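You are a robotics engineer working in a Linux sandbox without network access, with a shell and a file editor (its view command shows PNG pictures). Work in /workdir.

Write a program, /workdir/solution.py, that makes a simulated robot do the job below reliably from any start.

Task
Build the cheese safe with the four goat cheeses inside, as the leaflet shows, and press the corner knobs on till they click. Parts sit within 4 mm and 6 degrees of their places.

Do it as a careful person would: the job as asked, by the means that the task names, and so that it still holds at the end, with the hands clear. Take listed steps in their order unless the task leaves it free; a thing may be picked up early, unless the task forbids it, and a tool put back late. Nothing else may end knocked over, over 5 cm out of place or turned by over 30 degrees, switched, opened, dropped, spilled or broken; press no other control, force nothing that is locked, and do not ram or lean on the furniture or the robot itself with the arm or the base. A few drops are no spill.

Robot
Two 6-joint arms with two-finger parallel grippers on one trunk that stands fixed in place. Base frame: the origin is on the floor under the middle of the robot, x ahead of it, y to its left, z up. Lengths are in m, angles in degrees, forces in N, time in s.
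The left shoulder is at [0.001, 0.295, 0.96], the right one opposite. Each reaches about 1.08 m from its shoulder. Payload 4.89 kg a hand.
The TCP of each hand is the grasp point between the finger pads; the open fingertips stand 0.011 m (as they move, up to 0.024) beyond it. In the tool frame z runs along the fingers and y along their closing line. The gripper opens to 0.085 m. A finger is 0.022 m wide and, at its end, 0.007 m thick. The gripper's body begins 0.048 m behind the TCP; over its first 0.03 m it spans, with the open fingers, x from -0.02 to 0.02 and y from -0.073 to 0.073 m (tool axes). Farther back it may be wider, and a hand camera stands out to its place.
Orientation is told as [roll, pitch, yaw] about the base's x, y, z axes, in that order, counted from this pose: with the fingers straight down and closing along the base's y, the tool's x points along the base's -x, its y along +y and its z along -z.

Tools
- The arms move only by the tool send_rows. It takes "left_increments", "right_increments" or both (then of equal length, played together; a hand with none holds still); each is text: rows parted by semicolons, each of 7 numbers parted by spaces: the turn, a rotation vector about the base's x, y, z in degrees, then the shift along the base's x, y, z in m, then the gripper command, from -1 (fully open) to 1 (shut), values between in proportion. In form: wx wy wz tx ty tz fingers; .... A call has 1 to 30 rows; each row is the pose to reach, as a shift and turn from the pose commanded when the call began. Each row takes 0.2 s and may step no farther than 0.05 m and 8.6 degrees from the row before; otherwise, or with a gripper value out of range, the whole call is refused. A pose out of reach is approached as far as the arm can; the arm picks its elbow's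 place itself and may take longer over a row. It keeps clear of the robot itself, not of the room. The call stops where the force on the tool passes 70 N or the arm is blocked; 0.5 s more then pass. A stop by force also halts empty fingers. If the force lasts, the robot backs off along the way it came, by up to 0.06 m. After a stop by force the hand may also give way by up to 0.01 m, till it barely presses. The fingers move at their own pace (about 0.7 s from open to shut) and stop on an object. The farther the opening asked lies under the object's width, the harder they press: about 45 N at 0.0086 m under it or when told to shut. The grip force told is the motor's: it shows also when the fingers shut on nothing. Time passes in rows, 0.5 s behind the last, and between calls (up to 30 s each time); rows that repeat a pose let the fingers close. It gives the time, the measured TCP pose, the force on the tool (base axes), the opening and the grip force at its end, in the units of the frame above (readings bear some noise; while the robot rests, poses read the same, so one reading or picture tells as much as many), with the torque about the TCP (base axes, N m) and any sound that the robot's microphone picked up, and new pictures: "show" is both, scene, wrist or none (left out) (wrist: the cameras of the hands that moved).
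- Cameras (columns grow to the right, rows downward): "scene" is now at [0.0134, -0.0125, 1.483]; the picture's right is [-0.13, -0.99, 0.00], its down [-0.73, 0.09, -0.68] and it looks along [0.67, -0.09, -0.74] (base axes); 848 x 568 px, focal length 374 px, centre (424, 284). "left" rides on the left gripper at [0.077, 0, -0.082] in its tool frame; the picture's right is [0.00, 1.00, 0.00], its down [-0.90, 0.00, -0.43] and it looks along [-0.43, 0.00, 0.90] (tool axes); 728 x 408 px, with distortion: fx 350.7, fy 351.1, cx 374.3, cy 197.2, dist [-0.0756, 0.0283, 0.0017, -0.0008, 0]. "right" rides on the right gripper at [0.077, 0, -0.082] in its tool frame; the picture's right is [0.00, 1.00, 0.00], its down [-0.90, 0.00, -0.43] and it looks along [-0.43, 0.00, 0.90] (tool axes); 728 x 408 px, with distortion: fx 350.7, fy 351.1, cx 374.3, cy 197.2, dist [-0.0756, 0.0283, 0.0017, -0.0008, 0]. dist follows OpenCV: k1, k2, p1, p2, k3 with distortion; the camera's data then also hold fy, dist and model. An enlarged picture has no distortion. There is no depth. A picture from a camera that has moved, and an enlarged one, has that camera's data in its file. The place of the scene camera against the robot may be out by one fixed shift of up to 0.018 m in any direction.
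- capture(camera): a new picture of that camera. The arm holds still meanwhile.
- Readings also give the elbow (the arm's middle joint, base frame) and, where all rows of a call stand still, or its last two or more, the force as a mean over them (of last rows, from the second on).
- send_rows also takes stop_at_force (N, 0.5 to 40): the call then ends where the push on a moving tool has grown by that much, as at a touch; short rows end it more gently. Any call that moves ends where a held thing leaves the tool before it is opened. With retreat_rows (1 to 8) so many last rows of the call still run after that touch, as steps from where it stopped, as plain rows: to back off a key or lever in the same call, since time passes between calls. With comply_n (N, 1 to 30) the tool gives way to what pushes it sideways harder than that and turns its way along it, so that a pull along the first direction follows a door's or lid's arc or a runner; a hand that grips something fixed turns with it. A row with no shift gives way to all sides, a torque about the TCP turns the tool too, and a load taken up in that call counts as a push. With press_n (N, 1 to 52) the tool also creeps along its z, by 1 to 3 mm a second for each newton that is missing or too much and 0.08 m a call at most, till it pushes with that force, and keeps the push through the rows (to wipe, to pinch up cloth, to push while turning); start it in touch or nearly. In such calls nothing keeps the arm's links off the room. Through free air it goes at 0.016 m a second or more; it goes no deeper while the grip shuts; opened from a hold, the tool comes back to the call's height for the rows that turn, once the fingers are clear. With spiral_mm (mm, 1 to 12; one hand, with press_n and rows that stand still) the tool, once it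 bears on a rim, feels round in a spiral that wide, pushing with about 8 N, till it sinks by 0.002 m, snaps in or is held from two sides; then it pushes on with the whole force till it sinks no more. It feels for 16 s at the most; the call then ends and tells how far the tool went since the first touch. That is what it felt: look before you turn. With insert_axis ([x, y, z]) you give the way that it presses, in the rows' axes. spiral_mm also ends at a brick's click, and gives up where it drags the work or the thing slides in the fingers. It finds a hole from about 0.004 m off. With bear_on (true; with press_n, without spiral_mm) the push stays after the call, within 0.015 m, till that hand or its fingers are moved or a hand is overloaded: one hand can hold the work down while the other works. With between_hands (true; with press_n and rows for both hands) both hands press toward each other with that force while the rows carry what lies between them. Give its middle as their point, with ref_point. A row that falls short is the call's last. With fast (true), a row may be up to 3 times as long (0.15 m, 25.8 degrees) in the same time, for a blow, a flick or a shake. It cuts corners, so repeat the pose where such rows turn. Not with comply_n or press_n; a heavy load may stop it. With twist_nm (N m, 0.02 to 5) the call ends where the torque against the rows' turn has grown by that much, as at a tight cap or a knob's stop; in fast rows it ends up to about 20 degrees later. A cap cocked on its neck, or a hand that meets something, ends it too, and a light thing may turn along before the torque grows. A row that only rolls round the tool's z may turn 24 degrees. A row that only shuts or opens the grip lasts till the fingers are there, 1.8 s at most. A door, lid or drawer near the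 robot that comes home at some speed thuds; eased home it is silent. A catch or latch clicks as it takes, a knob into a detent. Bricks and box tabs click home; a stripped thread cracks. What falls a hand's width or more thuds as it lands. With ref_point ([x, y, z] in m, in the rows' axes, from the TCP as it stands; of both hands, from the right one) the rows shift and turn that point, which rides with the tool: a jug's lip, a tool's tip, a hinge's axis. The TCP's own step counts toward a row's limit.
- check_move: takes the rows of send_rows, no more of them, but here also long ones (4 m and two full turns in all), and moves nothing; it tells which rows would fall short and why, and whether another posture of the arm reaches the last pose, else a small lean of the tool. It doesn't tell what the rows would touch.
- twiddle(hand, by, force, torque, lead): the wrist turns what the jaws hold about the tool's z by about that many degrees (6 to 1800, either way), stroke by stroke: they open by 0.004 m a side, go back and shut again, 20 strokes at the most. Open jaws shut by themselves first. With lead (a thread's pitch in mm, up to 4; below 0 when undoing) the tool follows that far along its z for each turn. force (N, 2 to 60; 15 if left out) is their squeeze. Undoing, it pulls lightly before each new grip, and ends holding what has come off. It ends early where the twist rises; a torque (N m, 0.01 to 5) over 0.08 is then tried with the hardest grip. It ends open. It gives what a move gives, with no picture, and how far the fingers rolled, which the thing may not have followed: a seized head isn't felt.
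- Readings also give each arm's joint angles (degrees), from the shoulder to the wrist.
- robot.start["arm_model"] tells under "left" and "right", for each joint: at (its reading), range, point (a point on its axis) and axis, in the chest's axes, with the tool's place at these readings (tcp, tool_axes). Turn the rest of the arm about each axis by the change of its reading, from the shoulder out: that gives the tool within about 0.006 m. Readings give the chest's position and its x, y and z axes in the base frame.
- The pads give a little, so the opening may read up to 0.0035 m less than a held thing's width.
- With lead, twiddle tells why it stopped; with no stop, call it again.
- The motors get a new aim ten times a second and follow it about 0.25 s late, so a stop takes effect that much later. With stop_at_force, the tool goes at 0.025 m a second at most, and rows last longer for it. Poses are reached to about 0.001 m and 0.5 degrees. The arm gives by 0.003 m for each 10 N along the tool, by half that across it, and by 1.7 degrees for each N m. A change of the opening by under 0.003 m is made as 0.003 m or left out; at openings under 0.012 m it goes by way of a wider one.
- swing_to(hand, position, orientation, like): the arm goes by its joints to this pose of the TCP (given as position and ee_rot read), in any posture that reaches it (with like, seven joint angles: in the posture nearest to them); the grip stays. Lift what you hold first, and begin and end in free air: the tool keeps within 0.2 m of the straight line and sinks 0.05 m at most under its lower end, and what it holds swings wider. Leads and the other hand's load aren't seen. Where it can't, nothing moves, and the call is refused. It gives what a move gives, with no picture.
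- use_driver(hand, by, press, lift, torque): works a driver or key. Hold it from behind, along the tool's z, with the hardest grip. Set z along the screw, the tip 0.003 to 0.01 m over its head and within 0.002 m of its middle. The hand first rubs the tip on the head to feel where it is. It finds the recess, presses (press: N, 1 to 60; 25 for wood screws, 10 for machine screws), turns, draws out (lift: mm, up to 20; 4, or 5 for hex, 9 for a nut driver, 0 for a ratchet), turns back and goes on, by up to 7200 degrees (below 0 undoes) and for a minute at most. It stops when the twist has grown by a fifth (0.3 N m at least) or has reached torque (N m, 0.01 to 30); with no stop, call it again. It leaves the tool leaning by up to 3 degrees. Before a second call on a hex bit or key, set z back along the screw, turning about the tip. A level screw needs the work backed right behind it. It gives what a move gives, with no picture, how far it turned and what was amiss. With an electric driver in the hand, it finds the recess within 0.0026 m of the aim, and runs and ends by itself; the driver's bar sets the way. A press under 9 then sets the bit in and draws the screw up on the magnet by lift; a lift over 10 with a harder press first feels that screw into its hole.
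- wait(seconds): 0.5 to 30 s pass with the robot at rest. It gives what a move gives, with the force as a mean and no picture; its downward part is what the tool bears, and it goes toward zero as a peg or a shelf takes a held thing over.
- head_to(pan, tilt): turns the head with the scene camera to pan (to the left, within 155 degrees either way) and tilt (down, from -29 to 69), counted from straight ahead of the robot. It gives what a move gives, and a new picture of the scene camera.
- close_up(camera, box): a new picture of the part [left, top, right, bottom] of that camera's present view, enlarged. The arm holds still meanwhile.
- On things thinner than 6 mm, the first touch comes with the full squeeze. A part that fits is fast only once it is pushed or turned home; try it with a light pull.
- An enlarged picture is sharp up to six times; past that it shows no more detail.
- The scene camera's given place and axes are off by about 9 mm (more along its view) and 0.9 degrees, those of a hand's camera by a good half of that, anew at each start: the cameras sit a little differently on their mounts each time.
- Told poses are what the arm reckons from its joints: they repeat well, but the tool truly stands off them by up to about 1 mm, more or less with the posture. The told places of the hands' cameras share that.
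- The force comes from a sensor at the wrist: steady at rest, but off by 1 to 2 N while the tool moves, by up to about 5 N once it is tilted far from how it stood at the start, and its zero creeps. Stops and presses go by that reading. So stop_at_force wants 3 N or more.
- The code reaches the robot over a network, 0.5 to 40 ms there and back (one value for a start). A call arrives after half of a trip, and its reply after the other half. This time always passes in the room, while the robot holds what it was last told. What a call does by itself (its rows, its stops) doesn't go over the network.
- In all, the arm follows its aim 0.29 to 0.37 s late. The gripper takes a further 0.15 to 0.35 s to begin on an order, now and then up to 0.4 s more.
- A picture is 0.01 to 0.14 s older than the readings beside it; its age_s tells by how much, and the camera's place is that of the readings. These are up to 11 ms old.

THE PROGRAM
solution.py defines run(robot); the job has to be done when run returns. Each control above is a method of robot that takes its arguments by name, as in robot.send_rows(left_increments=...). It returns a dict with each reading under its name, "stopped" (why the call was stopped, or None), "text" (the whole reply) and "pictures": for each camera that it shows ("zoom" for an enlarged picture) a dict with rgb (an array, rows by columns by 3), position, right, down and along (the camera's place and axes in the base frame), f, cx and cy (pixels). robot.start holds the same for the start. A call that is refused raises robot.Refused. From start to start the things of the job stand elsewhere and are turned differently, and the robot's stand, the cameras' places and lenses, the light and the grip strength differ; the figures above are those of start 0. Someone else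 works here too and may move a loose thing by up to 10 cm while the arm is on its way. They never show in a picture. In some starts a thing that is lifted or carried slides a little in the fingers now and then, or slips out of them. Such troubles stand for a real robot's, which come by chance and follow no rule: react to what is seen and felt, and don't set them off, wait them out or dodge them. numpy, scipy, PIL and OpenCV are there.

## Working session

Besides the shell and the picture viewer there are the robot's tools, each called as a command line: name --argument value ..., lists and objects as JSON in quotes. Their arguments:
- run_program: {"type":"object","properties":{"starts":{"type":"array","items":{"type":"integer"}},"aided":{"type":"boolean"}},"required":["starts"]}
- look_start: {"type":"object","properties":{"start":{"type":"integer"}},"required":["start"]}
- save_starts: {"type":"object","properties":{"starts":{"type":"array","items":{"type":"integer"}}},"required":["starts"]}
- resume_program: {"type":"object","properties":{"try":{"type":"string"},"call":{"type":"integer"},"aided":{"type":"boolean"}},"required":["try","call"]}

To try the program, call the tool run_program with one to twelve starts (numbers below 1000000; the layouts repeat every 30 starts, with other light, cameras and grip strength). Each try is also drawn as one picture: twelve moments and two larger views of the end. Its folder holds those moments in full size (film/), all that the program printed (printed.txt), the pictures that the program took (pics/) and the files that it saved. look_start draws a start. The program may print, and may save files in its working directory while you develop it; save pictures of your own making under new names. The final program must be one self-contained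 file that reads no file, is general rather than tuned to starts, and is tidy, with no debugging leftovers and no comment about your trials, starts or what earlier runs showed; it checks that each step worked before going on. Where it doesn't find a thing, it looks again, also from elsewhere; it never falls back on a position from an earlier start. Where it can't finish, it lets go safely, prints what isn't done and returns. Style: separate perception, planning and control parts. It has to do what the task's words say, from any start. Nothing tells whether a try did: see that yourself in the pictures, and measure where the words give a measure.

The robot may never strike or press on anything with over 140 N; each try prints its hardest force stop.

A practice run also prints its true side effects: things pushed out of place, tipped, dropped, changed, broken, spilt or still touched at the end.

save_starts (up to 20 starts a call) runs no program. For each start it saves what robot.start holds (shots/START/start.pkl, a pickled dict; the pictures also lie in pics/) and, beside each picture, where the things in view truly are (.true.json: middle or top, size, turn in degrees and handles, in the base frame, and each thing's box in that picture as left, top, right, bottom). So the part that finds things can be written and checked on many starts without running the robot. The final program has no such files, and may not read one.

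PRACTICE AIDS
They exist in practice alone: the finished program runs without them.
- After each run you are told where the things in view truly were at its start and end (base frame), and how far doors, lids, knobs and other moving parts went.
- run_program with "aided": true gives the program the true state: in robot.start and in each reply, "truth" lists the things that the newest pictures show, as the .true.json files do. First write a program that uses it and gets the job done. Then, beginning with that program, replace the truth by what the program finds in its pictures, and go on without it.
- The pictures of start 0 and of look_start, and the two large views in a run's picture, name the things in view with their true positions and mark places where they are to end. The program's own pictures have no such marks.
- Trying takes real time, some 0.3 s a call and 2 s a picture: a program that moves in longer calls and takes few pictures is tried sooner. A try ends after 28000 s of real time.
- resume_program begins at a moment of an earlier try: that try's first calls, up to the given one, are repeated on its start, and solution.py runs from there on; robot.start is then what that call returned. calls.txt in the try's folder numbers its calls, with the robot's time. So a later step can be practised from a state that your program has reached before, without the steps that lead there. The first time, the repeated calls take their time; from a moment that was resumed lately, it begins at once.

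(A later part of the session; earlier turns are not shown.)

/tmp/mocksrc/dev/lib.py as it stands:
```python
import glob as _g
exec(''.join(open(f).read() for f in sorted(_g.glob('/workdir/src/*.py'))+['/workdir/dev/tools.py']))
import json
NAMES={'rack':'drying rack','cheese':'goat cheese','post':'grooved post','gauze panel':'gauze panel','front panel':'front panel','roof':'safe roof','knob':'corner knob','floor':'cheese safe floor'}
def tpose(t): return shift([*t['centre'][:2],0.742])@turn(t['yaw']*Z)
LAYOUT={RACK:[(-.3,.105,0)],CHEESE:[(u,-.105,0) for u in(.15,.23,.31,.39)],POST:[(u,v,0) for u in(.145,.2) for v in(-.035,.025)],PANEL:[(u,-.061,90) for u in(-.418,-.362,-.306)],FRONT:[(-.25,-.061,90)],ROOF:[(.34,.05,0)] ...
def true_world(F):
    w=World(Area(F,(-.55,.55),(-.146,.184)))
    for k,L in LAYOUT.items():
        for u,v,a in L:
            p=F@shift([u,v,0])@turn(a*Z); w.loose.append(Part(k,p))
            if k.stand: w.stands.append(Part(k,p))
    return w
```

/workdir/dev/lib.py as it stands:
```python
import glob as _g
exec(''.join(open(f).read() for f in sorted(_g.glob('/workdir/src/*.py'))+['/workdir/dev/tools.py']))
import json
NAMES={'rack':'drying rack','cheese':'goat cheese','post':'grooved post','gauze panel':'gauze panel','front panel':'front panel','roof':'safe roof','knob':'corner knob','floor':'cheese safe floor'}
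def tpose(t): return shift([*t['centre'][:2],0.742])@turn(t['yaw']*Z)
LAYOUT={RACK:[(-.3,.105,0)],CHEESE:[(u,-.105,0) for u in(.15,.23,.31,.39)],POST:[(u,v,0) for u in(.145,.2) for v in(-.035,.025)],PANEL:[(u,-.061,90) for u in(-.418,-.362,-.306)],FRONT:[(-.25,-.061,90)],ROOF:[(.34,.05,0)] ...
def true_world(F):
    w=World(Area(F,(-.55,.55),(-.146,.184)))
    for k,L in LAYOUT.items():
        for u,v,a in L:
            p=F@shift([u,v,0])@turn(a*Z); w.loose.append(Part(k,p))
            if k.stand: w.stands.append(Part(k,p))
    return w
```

```bash
cd /workdir; cat src/60_build.py; cat dev/show.sh dev/build.py dev/harness.py dev/ed.py
```

```text
class Builder:
    """Carries out the leaflet's steps, and checks each."""

    PARKED = shift((0.45, 0.35, 1.1)) @ DOWN
    # Places along the board, with the camera's heading and lean, from which it is overlooked.
    STATIONS = ((0.03, 30, 10), (0.4, 45, 20), (0.28, 60, 10), (0.12, 135, 0), (-0.15, 165, 0), (-0.31, 105, 0),
                (-0.3, 45, 10))
    MORE_STATIONS = ((-0.1, 20, 10), (0.2, 10, 10), (0, 90, 0), (-0.4, 90, 0))
    SEARCH_ORDER = (ROOF, RACK, CHEESE, FRONT, PANEL, POST, KNOB)
    # For each new look at a part that hasn't gone in: where around its place it is tried.
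    PROBES = (((0, 0),), ((0, 0), (1.5, 0), (-1.5, 0), (0, 1.5), (0, -1.5)),
              ((0, 0), (1.7, 1.7), (-1.7, -1.7), (1.7, -1.7), (-1.7, 1.7), (3, 0), (-3, 0), (0, 3), (0, -3)),
              ((0, 0),))
    PATIENCE = 8  # mishaps with one kind of part

    def __init__(self, robot):
        self.robot = robot
        self.arm = Arm(robot, "right")
        self.kinematics = Kinematics(robot.start, "right")
        self.world = self.planner = None
        self.job = None  # the job whose part is between the fingers

    def build(self):
        Arm(self.robot, "left").move(self.PARKED)
        self.survey()
        for kind in LEAFLET_STEPS:
            self.fill(kind)
        self.review(KNOB)
        self.fill(KNOB)

    def unfinished(self):
        """The parts that aren't in their places, in words."""
        counts = [(kind, len(self.world.free_slots(kind) if self.world else kind.slots)) for kind in LEAFLET_STEPS]
        return ", ".join(f"{count} x {kind.name}" for kind, count in counts if count)

    def fill(self, kind):
        """Puts in all the parts of one kind."""
        mishaps = 0
        while self.world.free_slots(kind):
            note("checkpoint", self)
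            try:
                self.pick(kind)
                self.place(self.job)
            except Mishap as mishap:
                mishaps += 1
                self.let_go()
                if mishaps > self.PATIENCE:
                    raise
                print(f"Trying again: {mishap}.")
                note("mishap", str(mishap))
                self.review(kind)

    # ---- Looking ----

    def find_work(self):
        """The board, roughly, from the head's camera."""
        for direction in (None, (0, 45), (-30, 45), (30, 45)):
            reply = (self.robot.capture(camera="scene") if direction is None
                     else self.robot.head_to(pan=direction[0], tilt=direction[1]))
            view = View(reply["pictures"]["scene"])
            floor = find_floor(view)
            if floor is not None:
                return find_board([view], floor)
        raise Mishap("the safe's floor wasn't found")

    def travel(self, goal, opening, obstacles):
        route = self.planner.route(self.arm.aim, goal, hand(max(opening, self.arm.opening)).skin, obstacles)
        if route is None:
            raise Mishap("there is no free way for the hand")
        self.arm.opening = opening
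        self.arm.move(*route)

    def overlook(self, along, heading, lean):
        """A view of the board at this place along it, from above whatever is missing and may stand there."""
        board, obstacles = self.world.board, self.planner.obstacles(extra=self.world.unknown())
        goal = self.planner.viewpoint(apply(board.pose, along * X), yaw_of(board.pose) + heading, lean, obstacles)
        if goal is None:
            raise Mishap("the board can't be overlooked")
        self.travel(goal, FULL_OPENING, obstacles)
        return self.arm.look()

    def calibrate(self, views):
        """Measures the safe's floor, and by it the true place of the hand's camera."""
        for view in views:
            floor = find_floor(view)
            if floor is not None:
                fit = calibrate(FLOOR.shape, floor, views)
                self.arm.mount = views[0].mount
                note("mount", self.arm.mount, fit)
                if fit.convincing:
                    return levelled(fit.pose)
        raise Mishap("the safe's floor couldn't be measured from near by")

    def survey(self):
        """Finds the board, the safe's floor and all the parts."""
        self.world = world = World(self.find_work())
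        self.planner = Planner(self.kinematics, world)
        views = [self.overlook(*station) for station in self.STATIONS]
        world.set_board(find_board(views, self.calibrate(views)))
        for station in (*self.MORE_STATIONS, None):
            for kind in self.SEARCH_ORDER:
                if kind in (ROOF, POST):
                    world.align(views)
                world.search(kind, views)
            if world.read_label(views) and not world.unknown() or station is None:
                break
            views.append(self.overlook(*station))
        note("surveyed", world)

    def look_for(self, kind):
        """Finds the missing parts of a kind, from the nearest stations first."""
        world = self.world
        along = apply(inverse(world.board.pose), self.arm.pose[:3, 3])[0]
        stations = sorted(self.STATIONS + self.MORE_STATIONS, key=lambda station: abs(station[0] - along))
        views = []
        for count, station in enumerate(stations, 1):
            views.append(self.overlook(*station))
            world.align(views[-1:])
            if count % 2 == 0 or count == len(stations):
                world.search(kind, views, world.levels(kind), 2 if count < len(stations) else 1)
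            if not world.missing(kind) and (kind is not FRONT or world.read_label(views)):
                return
        raise Mishap(f"a {kind.name} isn't to be found")

    def review(self, kind):
        """Looks from above at where the safe stands, and at which parts of this kind are in it."""
        for heading in (60, 120, 15):
            along = apply(inverse(self.world.board.pose), self.world.floor[:3, 3])[0]
            views = [self.overlook(along, heading, 0)]
            fit = self.world.measure_safe(views)
            if fit.convincing:
                self.world.take_stock(kind, fit.pose, views)
                return
        raise Mishap("the safe isn't to be found")

    # ---- Taking a part ----

    def pick(self, kind):
        """Closes the fingers on a loose part of this kind, and makes it the job in hand."""
        arm, world = self.arm, self.world
        for _ in range(8):
            if world.missing(kind):
                self.look_for(kind)
            job = self.planner.choose(kind, arm.aim)
            if job is None:
                raise Mishap(f"no {kind.name} can be reached")
            expected = job.part.pose
            self.travel(backed_off(expected @ job.grip, stand_off(kind)), kind.hold.opening, self.planner.obstacles())
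            views = [arm.look()]
            fit = world.measure_loose(job.part, views)
            note("loose", kind.name, fit, expected)
            as_planned = distance(expected, fit.pose) < 0.006 and abs(yaw_of(inverse(expected) @ fit.pose)) < 8
            if not world.notice_moves(views, job.part) and fit.convincing and as_planned:
                if self.grasp(job):
                    self.job = job
                    return
                self.release(kind, backed_off(fit.pose @ job.grip, stand_off(kind)))
                fit = world.measure_loose(job.part, [arm.look()])
                note("loose", kind.name, fit, expected)
        raise Mishap(f"no {kind.name} could be taken")

    def grasp(self, job):
        """Goes down round the part and closes the fingers; tells whether they hold it."""
        arm, kind = self.arm, job.kind
        grasp = job.part.pose @ job.grip
        if not arm.play(backed_off(grasp, stand_off(kind) - 0.02), grasp, stop_at_force=4):
            return False
        if not arm.grip(kind):
            return False
        rotation, vector = difference(np.eye(4), inverse(grasp) @ arm.pose)
        job.grip = job.grip @ displaced(np.eye(4), rotation * Y, vector * (X + Z))
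        return True

    def release(self, kind, goal=None):
        """Opens the fingers and draws the hand back along them."""
        arm = self.arm
        arm.opening, self.job = kind.hold.opening, None
        arm.move(arm.aim, *steps(arm.aim, backed_off(arm.aim, stand_off(kind)) if goal is None else goal, 0.025))

    def let_go(self):
        """Frees the hand; a part that it still holds is set down where it came from."""
        arm, job = self.arm, self.job
        if job is None:
            return
        if not arm.holds(job.kind):
            self.job = None
            self.world.lose(job.part)
            arm.set_opening(job.kind.hold.opening)
            return
        back = job.part.pose @ job.grip
        try:
            self.carry(job, raised(back, self.planner.lift(job.part)))
            self.lower(job, back, self.planner.lift(job.part) - HOVER, self.PROBES[1])
        except Mishap:
            arm.push_down(at_height(arm.aim, back), 3)
            self.world.lose(job.part)
        self.release(job.kind)

    # ---- Putting it in ----

    def place(self, job):
        """Carries the part in hand to its slot, puts it in, and checks that it sits there."""
        arm, world, kind = self.arm, self.world, job.kind
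        self.carry(job, job.hover(world.floor))
        arm.clicks, finish = 0, self.click_on if kind is KNOB else self.press_home
        for probes in self.PROBES:
            seated = self.line_up(job)
            if self.lower(job, seated, kind.travel, probes if kind.travel else probes[:1]) and finish(job, seated):
                break
            arm.move(*steps(arm.aim, raised(seated, entry_height(kind)), 0.01), job.hover(world.floor))
        else:
            raise Mishap(f"the {kind.name} doesn't go in")
        world.lose(job.part)
        world.built.append((kind, job.slot))
        self.release(kind)
        views = [arm.look()]
        fit = world.measure_safe(views)
        world.take_stock(kind, fit.pose if fit.convincing else world.floor, views)
        if (kind, job.slot) not in world.built:
            raise Mishap(f"the {kind.name} didn't stay in its place")

    def carry(self, job, goal):
        """Lifts the part clear of what it stands in, and takes it to the goal."""
        arm = self.arm
        for _ in range(3):
            stands_at = arm.aim @ inverse(job.grip)
            lifted = raised(arm.aim, self.planner.lift(Part(job.kind, stands_at)))
            route = self.planner.carry_route(job, lifted, goal)
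            if route is None:
                raise Mishap(f"there is no free way for the {job.kind.name}")
            if arm.play(*steps(arm.aim, lifted, 0.008), lifted, *route, goal):
                return
            self.check_grip(job, arm.look())
        raise Mishap(f"the arm was {arm.readings['stopped']}")

    def check_grip(self, job, view):
        """Makes sure that the part is still in the hand, and measures how it sits there."""
        if not self.arm.holds(job.kind):
            raise Mishap(f"the {job.kind.name} has slipped out of the fingers")
        tool = self.arm.pose
        fit = measure_held(job.kind, job.grip, tool, [view], self.world.bodies(job.part))
        note("held", job, fit, tool, self.world)
        if fit.convincing:
            job.grip = inverse(fit.pose) @ tool

    def line_up(self, job):
        """Holds the part over its place by what the camera shows of both. Returns the tool's pose at the seat."""
        arm, world = self.arm, self.world
        for _ in range(4):
            view = arm.look()
            self.check_grip(job, view)
            safe = world.measure_safe([view], job.part, [(job.kind.body, arm.pose @ inverse(job.grip))])
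            note("safe", safe, job, arm.pose)
            if not safe.convincing:
                raise Mishap("the safe isn't where it was")
            hover = job.hover(safe.pose)
            rotation, vector = difference(arm.pose, hover)
            if np.linalg.norm(vector) < 0.005 and np.linalg.norm(rotation) < 2:
                break
            self.carry(job, hover)
        return safe.pose @ job.seat @ job.grip

    def lower(self, job, seated, travel, probes):
        """Lowers the part at each probe (mm aside) in turn; tells whether it got past the rim of its place."""
        arm, kind = self.arm, job.kind
        if np.linalg.norm((arm.aim - seated)[:2, 3]) > 0.01:
            arm.move(at_height(seated, arm.aim))
        for probe in probes:
            gap = arm.push_down(shift(self.world.floor[:3, :2] @ probe / 1000) @ seated, kind.force)
            note("gap", kind.name, probe, gap)
            if not arm.holds(kind):
                raise Mishap(f"the {kind.name} has slipped out of the fingers")
            if gap < max(travel - 0.004, 0.0025):
                return True
            arm.move(raised(arm.aim, 0.006))
        return False

    def press_home(self, job, seated):
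        """Presses the part on where it stands proud, and tells whether it is at its seat."""
        arm, kind = self.arm, job.kind
        gap = arm.pose[2, 3] - seated[2, 3]
        if kind.travel and gap > 0.0015:
            gap = arm.push_down(at_height(arm.aim, seated), kind.press)
            note("pressed", kind.name, gap)
        return gap < 0.0025

    def click_on(self, job, seated):
        """Presses a knob on till it clicks: in the fingers, and if it slides there, with their shut tips."""
        arm, seat = self.arm, self.world.floor @ job.seat
        if not arm.clicks:
            arm.push_down(at_height(arm.aim, seated), KNOB.press)
        if arm.clicks:
            return True
        self.check_grip(job, arm.look())
        if distance(arm.pose @ inverse(job.grip), seat) > 0.006:
            return False
        on_top = backed_off(frame(arm.aim[:3, :3], apply(seat, KNOB.height * Z)), fingertip(0.0))
        self.world.lose(job.part)
        self.release(KNOB, raised(on_top, HOVER))
        arm.set_opening(0.0)
        gap = arm.push_down(on_top, KNOB.press + 8)
        note("pressed from above", gap, arm.clicks)
        if not arm.clicks and gap > 0.002:
            arm.move(backed_off(arm.aim, 0.03))
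            raise Mishap("the knob doesn't click")
        return True


def run(robot):
    builder = Builder(robot)
    try:
        builder.build()
    except Mishap as mishap:
        print(f"Stopped because {mishap}. Not in place: {builder.unfinished() or 'nothing that is known of'}.")
    else:
        print("The cheese safe is built.")
#!/bin/bash
# show.sh run from to : compact log
sed -E 's/stopped in row ([0-9]+) \(right hand\): the force on the tool changed.{0,40}/FS\1/; s/stopped in row ([0-9]+) \(right hand\): /STOP\1 /; s/; the commanded pose is now the//; s/np.float64//g; s/send_rows //; s/\{.stop_at_force.: ([0-9]+)\}/f\1/; s/ M \[[^]]*\]//' /workdir/runs/$1/log.txt | grep -v -E "facings|capture$" | awk -v a=$2 -v b=$3 '{if (match($0,/^   #[0-9]+/)) n=substr($0,5,RLENGTH-4)+0; if (n>=a && n<=b) print}' | cut -c1-${4:-190}
"""python dev/build.py final | dev [--resume TRY CALL] [--patch file]"""
import glob,sys,re,pickle,base64,zlib
src=''.join(open(f).read() for f in sorted(glob.glob('/workdir/src/*.py')))
a=sys.argv[1:]
if a[0]=='final':
    src=''.join(l for l in src.splitlines(True) if not re.match(r'\s*note\(',l))
else:
    res=''
    if '--resume' in a:
        i=a.index('--resume'); f=open(f'/workdir/runs/{a[i+1]}/rec.pkl','rb'); st=None
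        while True:
            try: e=pickle.load(f)
            except EOFError: break
            if e[0]=='checkpoint' and e[1]==int(a[i+2]): st=e[2]
        res=base64.b64encode(zlib.compress(pickle.dumps(st))).decode(); assert st
    src+=open('/workdir/dev/harness.py').read()+f'\n_RESUME={res!r}\n'
    if '--patch' in a: src+=open(a[a.index('--patch')+1]).read()
compile(src,'solution.py','exec'); open('/workdir/solution.py','w').write(src); print(len(src.splitlines()),'lines')


# ---- development harness ----
import pickle as _pk, time as _time, traceback as _tb, base64 as _b64, zlib as _zl
np.set_printoptions(precision=4,suppress=True,linewidth=250)
_KINDS={k.name:k for k in (FLOOR,*LEAFLET_STEPS)}
_NAMES={'rack':'drying rack','cheese':'goat cheese','post':'grooved post','gauze panel':'gauze panel','front panel':'front panel','roof':'safe roof','knob':'corner knob','floor':'cheese safe floor'}
class _S: n=0; log=None; truth=[]; verbose=False; notes=[]; t=0; quiet=False; cpu=0
def _log(*a,show=False):
    s=' '.join(str(x) for x in a)
    if _S.log: _S.log.write(s+'\n'); _S.log.flush()
    if (show or _S.verbose) and not _S.quiet: print(s)
def _d(a,b):
    r,v=difference(a,b); R=a[:3,:3].T
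    return '(%.1f %.1f %.1f mm; %.1f %.1f %.1f)'%(*(1000*R@v),*(R@r))
def _true(name,pose,kind=None):
    k=_KINDS[name]; c=apply(pose,k.height/2*Z)
    T=[t for t in _S.truth if t['name']==_NAMES[name]]
    if not T: return ''
    t=min(T,key=lambda t:np.linalg.norm(c-t['centre']))
    e=1000*pose[:3,:3].T@(c-t['centre'])
    return 'err(%.1f %.1f %.1f; yaw %.1f tilt %s)'%(*e,(yaw_of(pose)-t['yaw']+180)%360-180,t['tilt'])
def _state(b):
    w=b.world
    return dict(mount=b.arm.mount,opening=b.arm.opening,strength=b.arm.strength,board=(w.board.pose,w.board.xs,w.board.ys),floor=w.floor,built=[(k.name,s) for k,s in w.built],
                loose=[(p.kind.name,p.pose) for p in w.loose],stands=[(p.kind.name,p.pose) for p in w.stands],kin=b.kinematics.__dict__)
def _restore(b,s):
    b.kinematics.__dict__.update(s['kin']); b.arm.mount=s['mount']; b.arm.opening=s['opening']; b.arm.strength=s.get('strength',45)
    w=b.world=World(Area(*s['board'])); w.floor=s['floor']; b.planner=Planner(b.kinematics,w)
    w.built=[(_KINDS[k],i) for k,i in s['built']]; w.loose=[Part(_KINDS[k],p) for k,p in s['loose']]; w.stands=[Part(_KINDS[k],p) for k,p in s['stands']]
def note(tag,*a):
    _S.notes.append((_S.n,tag,*a))
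    if tag=='checkpoint':
        if _S.rec: _pk.dump(('checkpoint',_S.n,_state(a[0])),_S.rec); _S.rec.flush()
        _log('== call',_S.n,'t %.0f cpu %.0f'%(_S.t,_time.process_time()),'built',len(a[0].world.built))
    elif tag=='mount': _log('mount',_d(np.eye(4),a[0]),'q %.2f'%a[1].quality,'floor',a[1].pose[:3,3],_true('floor',a[1].pose),show=True)
    elif tag=='surveyed':
        w=a[0]; _log('found',{k.name[:5]:len(w.loose_parts(k)) for k in LEAFLET_STEPS},show=True)
        for p in w.loose: _log('  ',p.kind.name,(inverse(w.floor)@p.pose)[:3,3],round(yaw_of(inverse(w.floor)@p.pose),1),_true(p.kind.name,p.pose))
    elif tag=='loose': _log(' loose',a[0],'q %.2f/%.0f'%(a[1].quality,a[1].length),_d(a[2],a[1].pose),_true(a[0],a[1].pose))
    elif tag=='placed': _log(' placed',a[0],a[3],'q %.2f/%.0f'%(a[1].quality,a[1].length),_d(a[2],a[1].pose),_true(a[0],a[2]))
    elif tag=='held':
        job,held,tool,w=a; name=job.kind.name
        _log(' held',name,'q %.2f/%.0f'%(held.quality,held.length),'vs grip',_d(tool@inverse(job.grip),held.pose),_true(name,held.pose))
    elif tag=='safe':
        safe,job,tool=a
        _log(' safe q %.2f/%.0f'%(safe.quality,safe.length),_true('floor',safe.pose),'part vs seat',_d(safe.pose@job.seat,tool@inverse(job.grip)))
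    elif tag=='route': pass
    else: _log(' ',tag,*[round(float(x),4) if isinstance(x,(float,np.floating)) else x for x in a],show=False)
_S.rec=None
class _Recorder:
    def __init__(s,robot):
        s._r=robot; s.start=robot.start; s.Refused=robot.Refused; s._save('start',{},robot.start)
    def _save(s,name,kw,r):
        if r.get('truth'): _S.truth=r['truth']
        _S.t=r.get('t',_S.t)
        if _S.rec:
            q=dict(r); q['pictures']={c:{**p,'rgb':cv2.imencode('.png',np.ascontiguousarray(p['rgb']),[cv2.IMWRITE_PNG_COMPRESSION,1])[1]} for c,p in (r.get('pictures') or {}).items()}
            _pk.dump((name,kw,q),_S.rec); _S.rec.flush()
        if 'right_position' in r and name!='start':
            ex=[l for l in r['text'].split('\n') if not l.startswith(('left_','right_','chest','head','t:','right joints','left joints','stopped'))]
            rows=kw.get('right_increments','').split(';')
            _log('   #%d %.1f %s n%d'%(_S.n,r['t'],name,len(rows)),{k:v for k,v in kw.items() if 'incr' not in k} or '',r['right_position'],r['right_ee_rot'],'F',r['right_ft_force'],'M',r['right_moment'],'w',r['right_gripper_width'],r['right_gripper_force'],(r['stopped'] or '')[:90],ex or '')
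        elif name!='start': _log('   #%d %s'%(_S.n,name))
    def __getattr__(s,name):
        def call(**kw):
            _S.n+=1
            r=getattr(s._r,name)(**kw); s._save(name,kw,r); return r
        return call
_run=run
def run(robot):
    _S.log=open('log.txt','w'); _S.rec=open('rec.pkl','wb')
    if _RESUME:
        state=_pk.loads(_zl.decompress(_b64.b64decode(_RESUME)))
        Builder.survey=lambda b:_restore(b,state); Builder.PARKED=Arm(robot,'left').pose
        robot.start.setdefault('arm_model',None); Kinematics.__init__=lambda *a:None
    try: _run(_Recorder(robot))
    except Exception: _log(_tb.format_exc(),show=True)
    _log('end: calls',_S.n,'t',_S.t,'cpu %.0f'%_time.process_time(),show=True)
def sub(f,a,b,n=1):
    f='/workdir/src/'+f if '/' not in f else f
    s=open(f).read(); assert s.count(a)>=1,(f,a); assert n==0 or s.count(a)==n,(f,a,s.count(a)); open(f,'w').write(s.replace(a,b))
def cut(f,a,b,new):
    """replace from the start of a up to (not including) b"""
    f='/workdir/src/'+f if '/' not in f else f
    s=open(f).read(); assert s.count(a)==1,(f,a,s.count(a)); i=s.index(a); j=s.index(b,i+1) if b else len(s); open(f,'w').write(s[:i]+new+s[j:])
```

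```bash
cd /workdir; dev/show.sh 012_start332 0 1000 200 | grep -n -E "==|mishap|knob|STOP|heard" | tail -120
```

```text
630:  job knob 3 0 330 0 3.1055
632: loose knob q 0.48/81 (0.5 0.3 0.0 mm; 0.0 0.0 0.0) err(0.9 0.6 0.9; yaw 37.6 tilt 90)
633:  mishap no knob could be taken
635: placed knob 0 q 1.00/66 (-0.7 0.7 0.1 mm; -0.0 -0.0 0.0) err(-13.8 -141.8 2.2; yaw 37.9 tilt 90)
636: placed knob 1 q 0.11/84 (0.3 0.2 0.1 mm; -0.0 0.0 0.0) err(136.2 -141.8 2.2; yaw 37.9 tilt 90)
637: placed knob 2 q 0.40/60 (0.5 -1.9 -0.3 mm; 0.0 0.0 0.0) err(136.2 8.2 2.2; yaw 37.9 tilt 90)
638: placed knob 3 q 0.20/30 (0.3 0.1 0.0 mm; -0.0 -0.0 0.0) err(-13.8 8.2 2.2; yaw 37.9 tilt 90)
639:== call 435 t 758 cpu 120 built 15
642:  found knob 11 0.6512 129.0 1
643:  found knob 4 0.6744 129.0 1
646:  found knob 11 0.7195 246.0 4
647:  job knob 1 0 165 0 0.0856
649: loose knob q 0.54/78 (-0.1 0.5 0.0 mm; 0.0 0.0 0.0) err(0.4 0.6 0.9; yaw 37.6 tilt 90)
652:  found knob 11 0.6875 96.0 1
653:  found knob 2 0.6757 111.0 2
654:  job knob 3 0 150 0 3.0802
656: loose knob q 0.48/81 (0.8 1.0 -0.0 mm; 0.0 0.0 0.0) err(0.9 0.7 1.1; yaw 37.6 tilt 90)
659:  found knob 11 0.75 96.0 1
660:  found knob 2 0.7297 111.0 2
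661:  job knob 3 0 150 0 3.0802
663:  found knob 11 0.7 60.0 1
664: loose knob q 0.70/60 (-114.0 -53.4 0.1 mm; 0.0 0.0 0.0) err(-114.0 -53.6 1.1; yaw 37.6 tilt 90)
665:  job knob 1 0 150 0 0.0819
667:  found knob 5 0.8158 114.0 1
668: loose knob q 0.82/114 (114.0 54.4 0.1 mm; 0.0 0.0 0.0) err(0.0 0.8 1.2; yaw 37.6 tilt 90)
669:  job knob 1 0 150 0 0.0827
671: loose knob q 0.48/81 (0.9 0.2 -0.0 mm; 0.0 0.0 0.0) err(1.0 0.9 1.2; yaw 37.6 tilt 90)
674:  found knob 11 0.6486 111.0 2
675:  job knob 1 0 120 0 2.3189
677:  found knob 11 0.6296 81.0 1
678: loose knob q 0.63/81 (0.5 1.2 0.0 mm; 0.0 0.0 0.0) err(0.4 0.8 1.2; yaw 37.6 tilt 90)
682:  found knob 11 0.6296 81.0 1
683: loose knob q 0.63/81 (8.3 -2.6 0.1 mm; 0.0 0.0 0.0) err(1.2 1.2 1.2; yaw 41.6 tilt 90)
684:  job knob 1 0 135 0 0.8314
686: loose knob q 0.50/84 (0.0 -0.3 -0.0 mm; 0.0 0.0 0.0) err(1.2 0.9 1.2; yaw 41.6 tilt 90)
689:  found knob 0 0.6667 117.0 2
690:  job knob 1 0 120 0 1.7005
692: loose knob q 0.56/81 (-0.2 1.1 0.0 mm; 0.0 0.0 0.0) err(1.0 1.2 1.3; yaw 41.6 tilt 90)
693:  mishap no knob could be taken
695: placed knob 0 q 1.00/69 (-0.7 0.6 0.1 mm; 0.0 -0.0 0.0) err(-21.1 -137.5 2.3; yaw 41.9 tilt 90)
696: placed knob 1 q 0.11/105 (0.3 0.9 0.1 mm; -0.0 0.0 -0.0) err(128.9 -137.5 2.3; yaw 41.9 tilt 90)
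697: placed knob 2 q 0.45/60 (0.4 -1.6 -0.3 mm; 0.0 0.0 -0.0) err(128.9 12.5 2.3; yaw 41.9 tilt 90)
698: placed knob 3 q 0.18/33 (0.7 -0.3 -0.1 mm; 0.0 0.0 -0.0) err(-21.1 12.5 2.3; yaw 41.9 tilt 90)
699:== call 481 t 830 cpu 136 built 15
704:  found knob 11 0.6951 246.0 4
705:  job knob 1 0 165 0 0.0912
707: loose knob q 0.44/81 (-0.4 0.7 0.0 mm; 0.0 0.0 0.0) err(0.5 1.4 0.9; yaw 41.6 tilt 90)
710:  found knob 11 0.6667 117.0 2
711:  job knob 1 0 120 0 1.7069
713: loose knob q 0.59/81 (-0.2 1.2 0.0 mm; 0.0 0.0 0.0) err(0.9 1.4 1.3; yaw 41.6 tilt 90)
718:  found knob 11 0.6957 138.0 2
719:  job knob 3 0 150 -5 5.837
721: loose knob q 0.91/132 (-0.5 0.4 -0.0 mm; 0.0 0.0 0.0) err(-86.2 -169.8 -155.3; yaw 41.6 tilt 90)
725: held knob q 1.00/123 vs grip (-0.1 0.1 -0.1 mm; 0.0 0.1 -0.0) err(-20.8 12.3 24.0; yaw 41.6 tilt 90)
728:  gap knob (0, 0) 0.0006
730: placed knob 0 q 0.97/180 (-0.6 -0.5 0.3 mm; -0.0 0.0 -0.0) err(-21.7 -136.8 2.6; yaw 41.8 tilt 90)
731: placed knob 3 q 0.93/132 (0.1 0.2 0.1 mm; 0.0 -0.0 -0.0) err(-21.7 13.2 2.6; yaw 41.8 tilt 90)
732:== call 514 t 888 cpu 149 built 16
733:  job knob 1 0 30 5 11.0548
735: loose knob q 0.96/138 (0.3 0.1 -0.0 mm; 0.0 0.0 0.0) err(-85.5 -110.1 -155.3; yaw 41.6 tilt 90)
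739: held knob q 1.00/123 vs grip (0.8 0.4 -0.1 mm; 0.0 -0.1 -0.0) err(128.4 -137.1 24.2; yaw 42.0 tilt 90)
742:  gap knob (0, 0) -0.0004
744: placed knob 0 q 0.00/0 (0.0 0.0 0.0 mm; -0.0 -0.0 0.0) err(-20.5 -136.9 2.3; yaw 41.7 tilt 90)
745: placed knob 1 q 1.00/81 (-0.0 -0.2 0.1 mm; 0.0 -0.0 0.0) err(129.5 -136.9 2.3; yaw 41.7 tilt 90)
746: placed knob 3 q 0.00/0 (0.0 0.0 0.0 mm; -0.0 -0.0 0.0) err(-20.5 13.1 2.3; yaw 41.7 tilt 90)
747:== call 523 t 912 cpu 155 built 17
748:  job knob 2 0 90 25 27.8944
750: loose knob q 0.46/144 (-0.6 1.1 0.1 mm; 0.0 0.0 0.0) err(104.8 138.3 1.7; yaw 41.6 tilt 90)
753:  found knob 8 0.7317 123.0 2
754:  job knob 2 345 135 10 18.9226
756: loose knob q 0.43/84 (0.4 0.4 0.0 mm; 0.0 0.0 0.0) err(1.2 1.4 1.3; yaw 41.6 tilt 90)
759:  found knob 4 0.7188 96.0 1
760:  found knob 7 0.641 117.0 2
761:  job knob 2 345 315 -10 19.9476
763: loose knob q 0.54/78 (0.4 0.8 -0.0 mm; 0.0 0.0 0.0) err(0.9 1.5 1.2; yaw 41.6 tilt 90)
766:  found knob 11 0.6875 96.0 1
767:  found knob 3 0.6552 87.0 1
768:  found knob 2 0.6154 117.0 2
769:  job knob 2 30 345 5 18.1397
771:  found knob 0 0.7778 81.0 1
772: loose knob q 0.78/81 (-0.6 0.8 -0.0 mm; 0.0 0.0 0.0) err(0.9 1.6 0.9; yaw 41.6 tilt 90)
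776: loose knob q 0.43/84 (0.3 0.4 0.0 mm; 0.0 0.0 0.0) err(-5.3 4.0 1.0; yaw -140.4 tilt 90)
781:  found knob 11 0.6506 249.0 4
782:  job knob 2 0 165 -10 14.25
784: loose knob q 0.46/78 (-0.6 0.4 0.0 mm; 0.0 0.0 0.0) err(0.4 1.8 1.0; yaw -140.4 tilt 90)
787:  found knob 8 0.6875 96.0 1
788:  found knob 6 0.6579 114.0 1
791:  found knob 11 0.6627 249.0 4
792:  job knob 2 0 165 -10 14.2512
794:  found knob 11 0.6875 48.0 1
795: loose knob q 0.69/48 (-104.3 70.4 0.0 mm; 0.0 0.0 0.0) err(-103.4 71.8 1.0; yaw -140.4 tilt 90)
796:  job knob 2 0 210 -5 7.2763
798: loose knob q 0.00/132 (0.0 0.0 0.0 mm; 0.0 0.0 0.0) err(-103.4 71.8 1.0; yaw -140.4 tilt 90)
801:  found knob 3 0.7059 51.0 1
802:  found knob 8 0.6429 126.0 1
803:  found knob 1 0.6897 87.0 1
806:  found knob 11 0.6471 51.0 1
807:  found knob 1 0.625 48.0 1
815:  mishap a knob isn't to be found
817: placed knob 0 q 1.00/108 (-0.5 0.4 0.0 mm; 0.0 -0.0 0.0) err(-28.0 -134.4 2.3; yaw -140.2 tilt 90)
818: placed knob 1 q 1.00/105 (0.2 0.1 -0.1 mm; 0.0 -0.0 -0.0) err(122.0 -134.4 2.3; yaw -140.2 tilt 90)
819: placed knob 2 q 0.45/60 (0.4 -1.4 -0.2 mm; 0.0 0.0 -0.0) err(122.0 15.6 2.3; yaw -140.2 tilt 90)
820: placed knob 3 q 1.00/33 (0.4 0.4 0.1 mm; -0.0 -0.0 0.0) err(-28.0 15.6 2.3; yaw -140.2 tilt 90)
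821:== call 593 t 1024 cpu 180 built 17
824:  found knob 8 0.6585 123.0 1
825:  found knob 5 0.6585 123.0 1
832:  found knob 11 0.6087 69.0 1
833:  found knob 11 0.6077 390.0 5
834:  job knob 2 0 120 10 14.7716
836: loose knob q 0.61/84 (-0.2 0.6 0.0 mm; 0.0 0.0 0.0) err(0.6 1.6 0.8; yaw -140.4 tilt 90)
840: loose knob q 0.36/84 (-0.2 -0.3 0.0 mm; 0.0 0.0 0.0) err(-3.7 0.6 0.7; yaw -135.4 tilt 90)
845:  found knob 11 0.625 240.0 3
846:  job knob 2 15 180 -5 10.6846
848: loose knob q 0.41/87 (-0.8 0.3 0.0 mm; 0.0 0.0 0.0) err(-0.1 0.5 1.0; yaw -135.4 tilt 90)
851:  found knob 11 0.6562 96.0 1
852:  found knob 4 0.6053 114.0 1
855:  found knob 11 0.7174 138.0 2
856:  job knob 2 0 90 25 28.9612
858:  found knob 5 0.6667 63.0 1
859: loose knob q 0.67/63 (-30.2 71.0 0.1 mm; 0.0 0.0 0.0) err(63.3 210.7 1.7; yaw -135.4 tilt 90)
```

```bash
cd /workdir; ls runs/012_start332 runs/012_start332/film; cat runs/012_start332/printed.txt | tail -30; cat dev/tools.py | head -80; cat dev/data.py | head -60
```

```text
runs/012_start332:
calls.txt
film
film.png
log.txt
pics
printed.txt
rec.pkl
solution.py

runs/012_start332/film:
00_0s.png
01_44s.png
02_68s.png
03_132s.png
04_198s.png
05_255s.png
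06_369s.png
07_461s.png
08_636s.png
09_875s.png
10_973s.png
11_1091s.png
mount (-0.4 0.1 -11.1 mm; 0.3 -0.1 -0.0) q 0.87 floor [ 0.8198 -0.2874  0.743 ] err(0.3 -0.8 1.0; yaw 89.6 tilt 0)
found {'rack': 1, 'chees': 4, 'post': 4, 'gauze': 3, 'front': 1, 'roof': 1, 'knob': 4}
Trying again: the knob doesn't go in.
Trying again: the knob doesn't go in.
Trying again: the knob didn't stay in its place.
Trying again: no knob could be taken.
Trying again: no knob could be taken.
Trying again: no knob could be taken.
Trying again: no knob could be taken.
Trying again: a knob isn't to be found.
Stopped because no knob can be reached. Not in place: 1 x knob.
end: calls 635 t 1090.9 cpu 194
import pickle,glob,sys,time,os
from PIL import Image
np.set_printoptions(precision=4,suppress=True,linewidth=200)
def loadpic(p): return pickle.load(open(p,'rb'))
def overlay(view,bodies,name=None,scale=2,others=(),crop=None):
    im=cv2.resize(view.rgb.astype(np.uint8),None,fx=scale,fy=scale,interpolation=cv2.INTER_CUBIC)
    for sh,T in bodies:
        e=EdgeSamples(view,sh,T,others,0.001,count=600)
        if not len(e.points): continue
        m,t=e.match(np.zeros(len(e.points)),max(1,0.0004/e.pixel))
        for o,mm,tt in zip(e.origins,m,t):
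            c=(0,255,0) if tt>0.12 and abs(mm)<max(1,0.0004/e.pixel) else (255,0,255)
            cv2.circle(im,tuple(np.round(((o+0.5)*scale-0.5)*16).astype(int)),12,c,-1,cv2.LINE_AA,4)
    if crop: im=im[crop[1]*scale:crop[3]*scale,crop[0]*scale:crop[2]*scale]
    if name: Image.fromarray(im).save(name)
    return im
def sheet(ims,cols,name):
    h=max(i.shape[0] for i in ims);w=max(i.shape[1] for i in ims);rows=(len(ims)+cols-1)//cols
    W=np.zeros((h*rows,w*cols,3),np.uint8)
    for k,i in enumerate(ims): W[h*(k//cols):h*(k//cols)+i.shape[0],w*(k%cols):w*(k%cols)+i.shape[1]]=i
    Image.fromarray(W).save(name)
def backproject(view,px,z):
    xy=(np.array(px,float)-view.middle)/view.focal
    if view.distortion is not None:
        xy=cv2.undistortPoints(xy.reshape(-1,1,2),np.eye(3),np.array(view.distortion)).reshape(xy.shape)
    d=np.concatenate([xy,np.ones(xy.shape[:-1]+(1,))],-1)@view.pose[:3,:3].T
    o=view.pose[:3,3]
    return o+d*((z-o[2])/d[...,2:])
def rectify(view,T,xr,yr,res):
    xs=np.arange(*xr,res);ys=np.arange(*yr,res)[::-1]
    P=np.dstack([*np.meshgrid(xs,ys),np.zeros((len(ys),len(xs)))])
    return cv2.remap(view.rgb,view.project(apply(T,P)).astype(np.float32),None,cv2.INTER_CUBIC).clip(0,255).astype(np.uint8)
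def escore(sh,T,views,others=(),wmm=0.25):
    tot=[]
    for v in views:
        e=EdgeSamples(v,sh,T,others,0.001,count=600)
        if len(e.points)<5: continue
        m,t=e.match(np.zeros(len(e.points)),max(0.6,wmm*1e-3/e.pixel)); tot.append(t.mean())
    return np.mean(tot)
def tune(fn,par,items,spread,steps=(0.0006,0.0003,0.00015),keys=None,others=()):
    """items: list of (pose, views)"""
    par=dict(par); items=[list(i) for i in items]
    for st in steps:
        for rep in range(2):
            sh=fn(**par)
            for it in items: it[0]=fit_shape(sh,it[0],it[1],spread,others,reaches=(0.002,0.001)).pose
            for k in keys or par:
                c=[par[k]+d*st for d in(-2,-1,0,1,2)]
                sc=[]
                for x in c:
                    try: s=fn(**{**par,k:x}); sc.append(np.mean([escore(s,T,V,others,max(0.2,st*700)) for T,V in items]))
                    except Exception as ex: sc.append(0)
                par[k]=c[int(np.argmax(sc))]
    return {k:round(float(v),5) for k,v in par.items()},[i[0] for i in items]
NOTES=[]
def note(*a): NOTES.append(a)
def records(run):
    f=open(f'/workdir/runs/{run}/rec.pkl','rb'); out=[]; cps={}
    while True:
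        try: e=pickle.load(f)
        except EOFError: break
        if e[0]=='checkpoint': cps[e[1]]=e[2]
        else: out.append(e)
    return out,cps
def told(r,h='right'): return frame(Rotation.from_euler('xyz',r[h+'_ee_rot'],degrees=True).as_matrix(),r[h+'_position'])@DOWN
def recview(R,n,mount=np.eye(4),cam='right'):
    p=dict(R[n][2]['pictures'][cam]); p['rgb']=cv2.imdecode(p['rgb'],1)
    r=[e[2] for e in R[:n+1] if 'right_position' in e[2]][-1]
    if cam!='scene': p['position']=apply(told(r),CAMERA_PLACE)
    v=View(p,mount,[(fingers(round(r['right_gripper_width'],3)),told(r))] if cam!='scene' else ()); v.tool=told(r); v.truth=R[n][2].get('truth'); return v
exec(open('/workdir/dev/lib.py').read())
def wview(p,M=np.eye(4)):
    p=loadpic(p)
    T=p['tool'] if 'tool' in p else frame(Rotation.from_euler('xyz',p['rot'],degrees=True).as_matrix(),p['tcp'])@DOWN
    v=View(p,M,[(fingers(round(p.get('width',0.085),3)),T)]); v.tool=T; v.truth=p.get('truth'); return v
def floor_of(tr): return tpose([t for t in tr if 'floor' in t['name']][0])
def load006(s):
    vs=[wview(f'/workdir/runs/006_start{s}/{n}.pkl') for n in('s0','s1','s2')]
    F=floor_of(sum([v.truth for v in vs],[]))
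    def posed(v): return F@shift(v[:3])@turn(v[3:6])
    def mounted(v): return shift(v[6:9])@turn(v[9:])
    def sample(v,r):
        for w in vs: w.mount=mounted(v)
        return [EdgeSamples(w,FLOOR.shape,posed(v),(),r) for w in vs]
    v,q,l=adjust(sample,lambda v,g:g.predicted(posed(v),g.view.told@mounted(v)),(.0007,.0007,.0005,.2,.2,.3,.006,.006,.006,.7,.7,.7),(0.02,0.012,0.005,0.002,0.001))
    for w in vs: w.mount=mounted(v)
    near={n:wview(f'/workdir/runs/006_start{s}/{n}.pkl',mounted(v)) for n in('post','pan','knob','rack','ch1','ch2','ch3','ch4')}
    return levelled(posed(v)),vs,near
def load008(s):
    R,c=records(f'008_start{s}'); st=c[12]
    return st['floor'],[recview(R,n,st['mount']) for n in(4,6,8,10,12)],R,c
SURVEYS=[os.path.basename(p) for p in sorted(glob.glob('/workdir/runs/0*_start*')) if os.path.basename(p)[:3] in('008','010','011') or os.path.basename(p) in('009_start304','009_start306')]
def survey_views(run):
    """Raw wrist views of a recorded survey (mount = identity), the true floor, and the records."""
    R,c=records(run); n=5 if run[:3] in('008','009') else 9
    idx=[i for i,e in enumerate(R) if e[0]=='capture' and e[1]['camera']=='right'][:n]
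    tr=sum([R[i][2].get('truth') or [] for i in idx],[])
    return [recview(R,i) for i in idx],floor_of(tr),R
def true_mount(vs,F):
    def posed(v): return F@shift(v[:3])@turn(v[3:6])
    def mounted(v): return shift(v[6:9])@turn(v[9:])
    def sample(v,r):
        for w in vs: w.mount=mounted(v)
        return [EdgeSamples(w,FLOOR.shape,posed(v),(),r) for w in vs]
    v,q,l=adjust(sample,lambda v,g:g.predicted(posed(v),g.view.told@mounted(v)),(.0007,.0007,.00001,.2,.2,.4,.006,.006,.006,.7,.7,.7),(0.02,0.012,0.005,0.002,0.001))
    for w in vs: w.mount=mounted(v)
    return mounted(v),posed(v),q
def aligned(run):
    F,M=pickle.load(open('/workdir/dev/aligned.pkl','rb'))[run]; vs=survey_views(run)[0]
    for v,m in zip(vs,M): v.mount=m
    return vs,F
```

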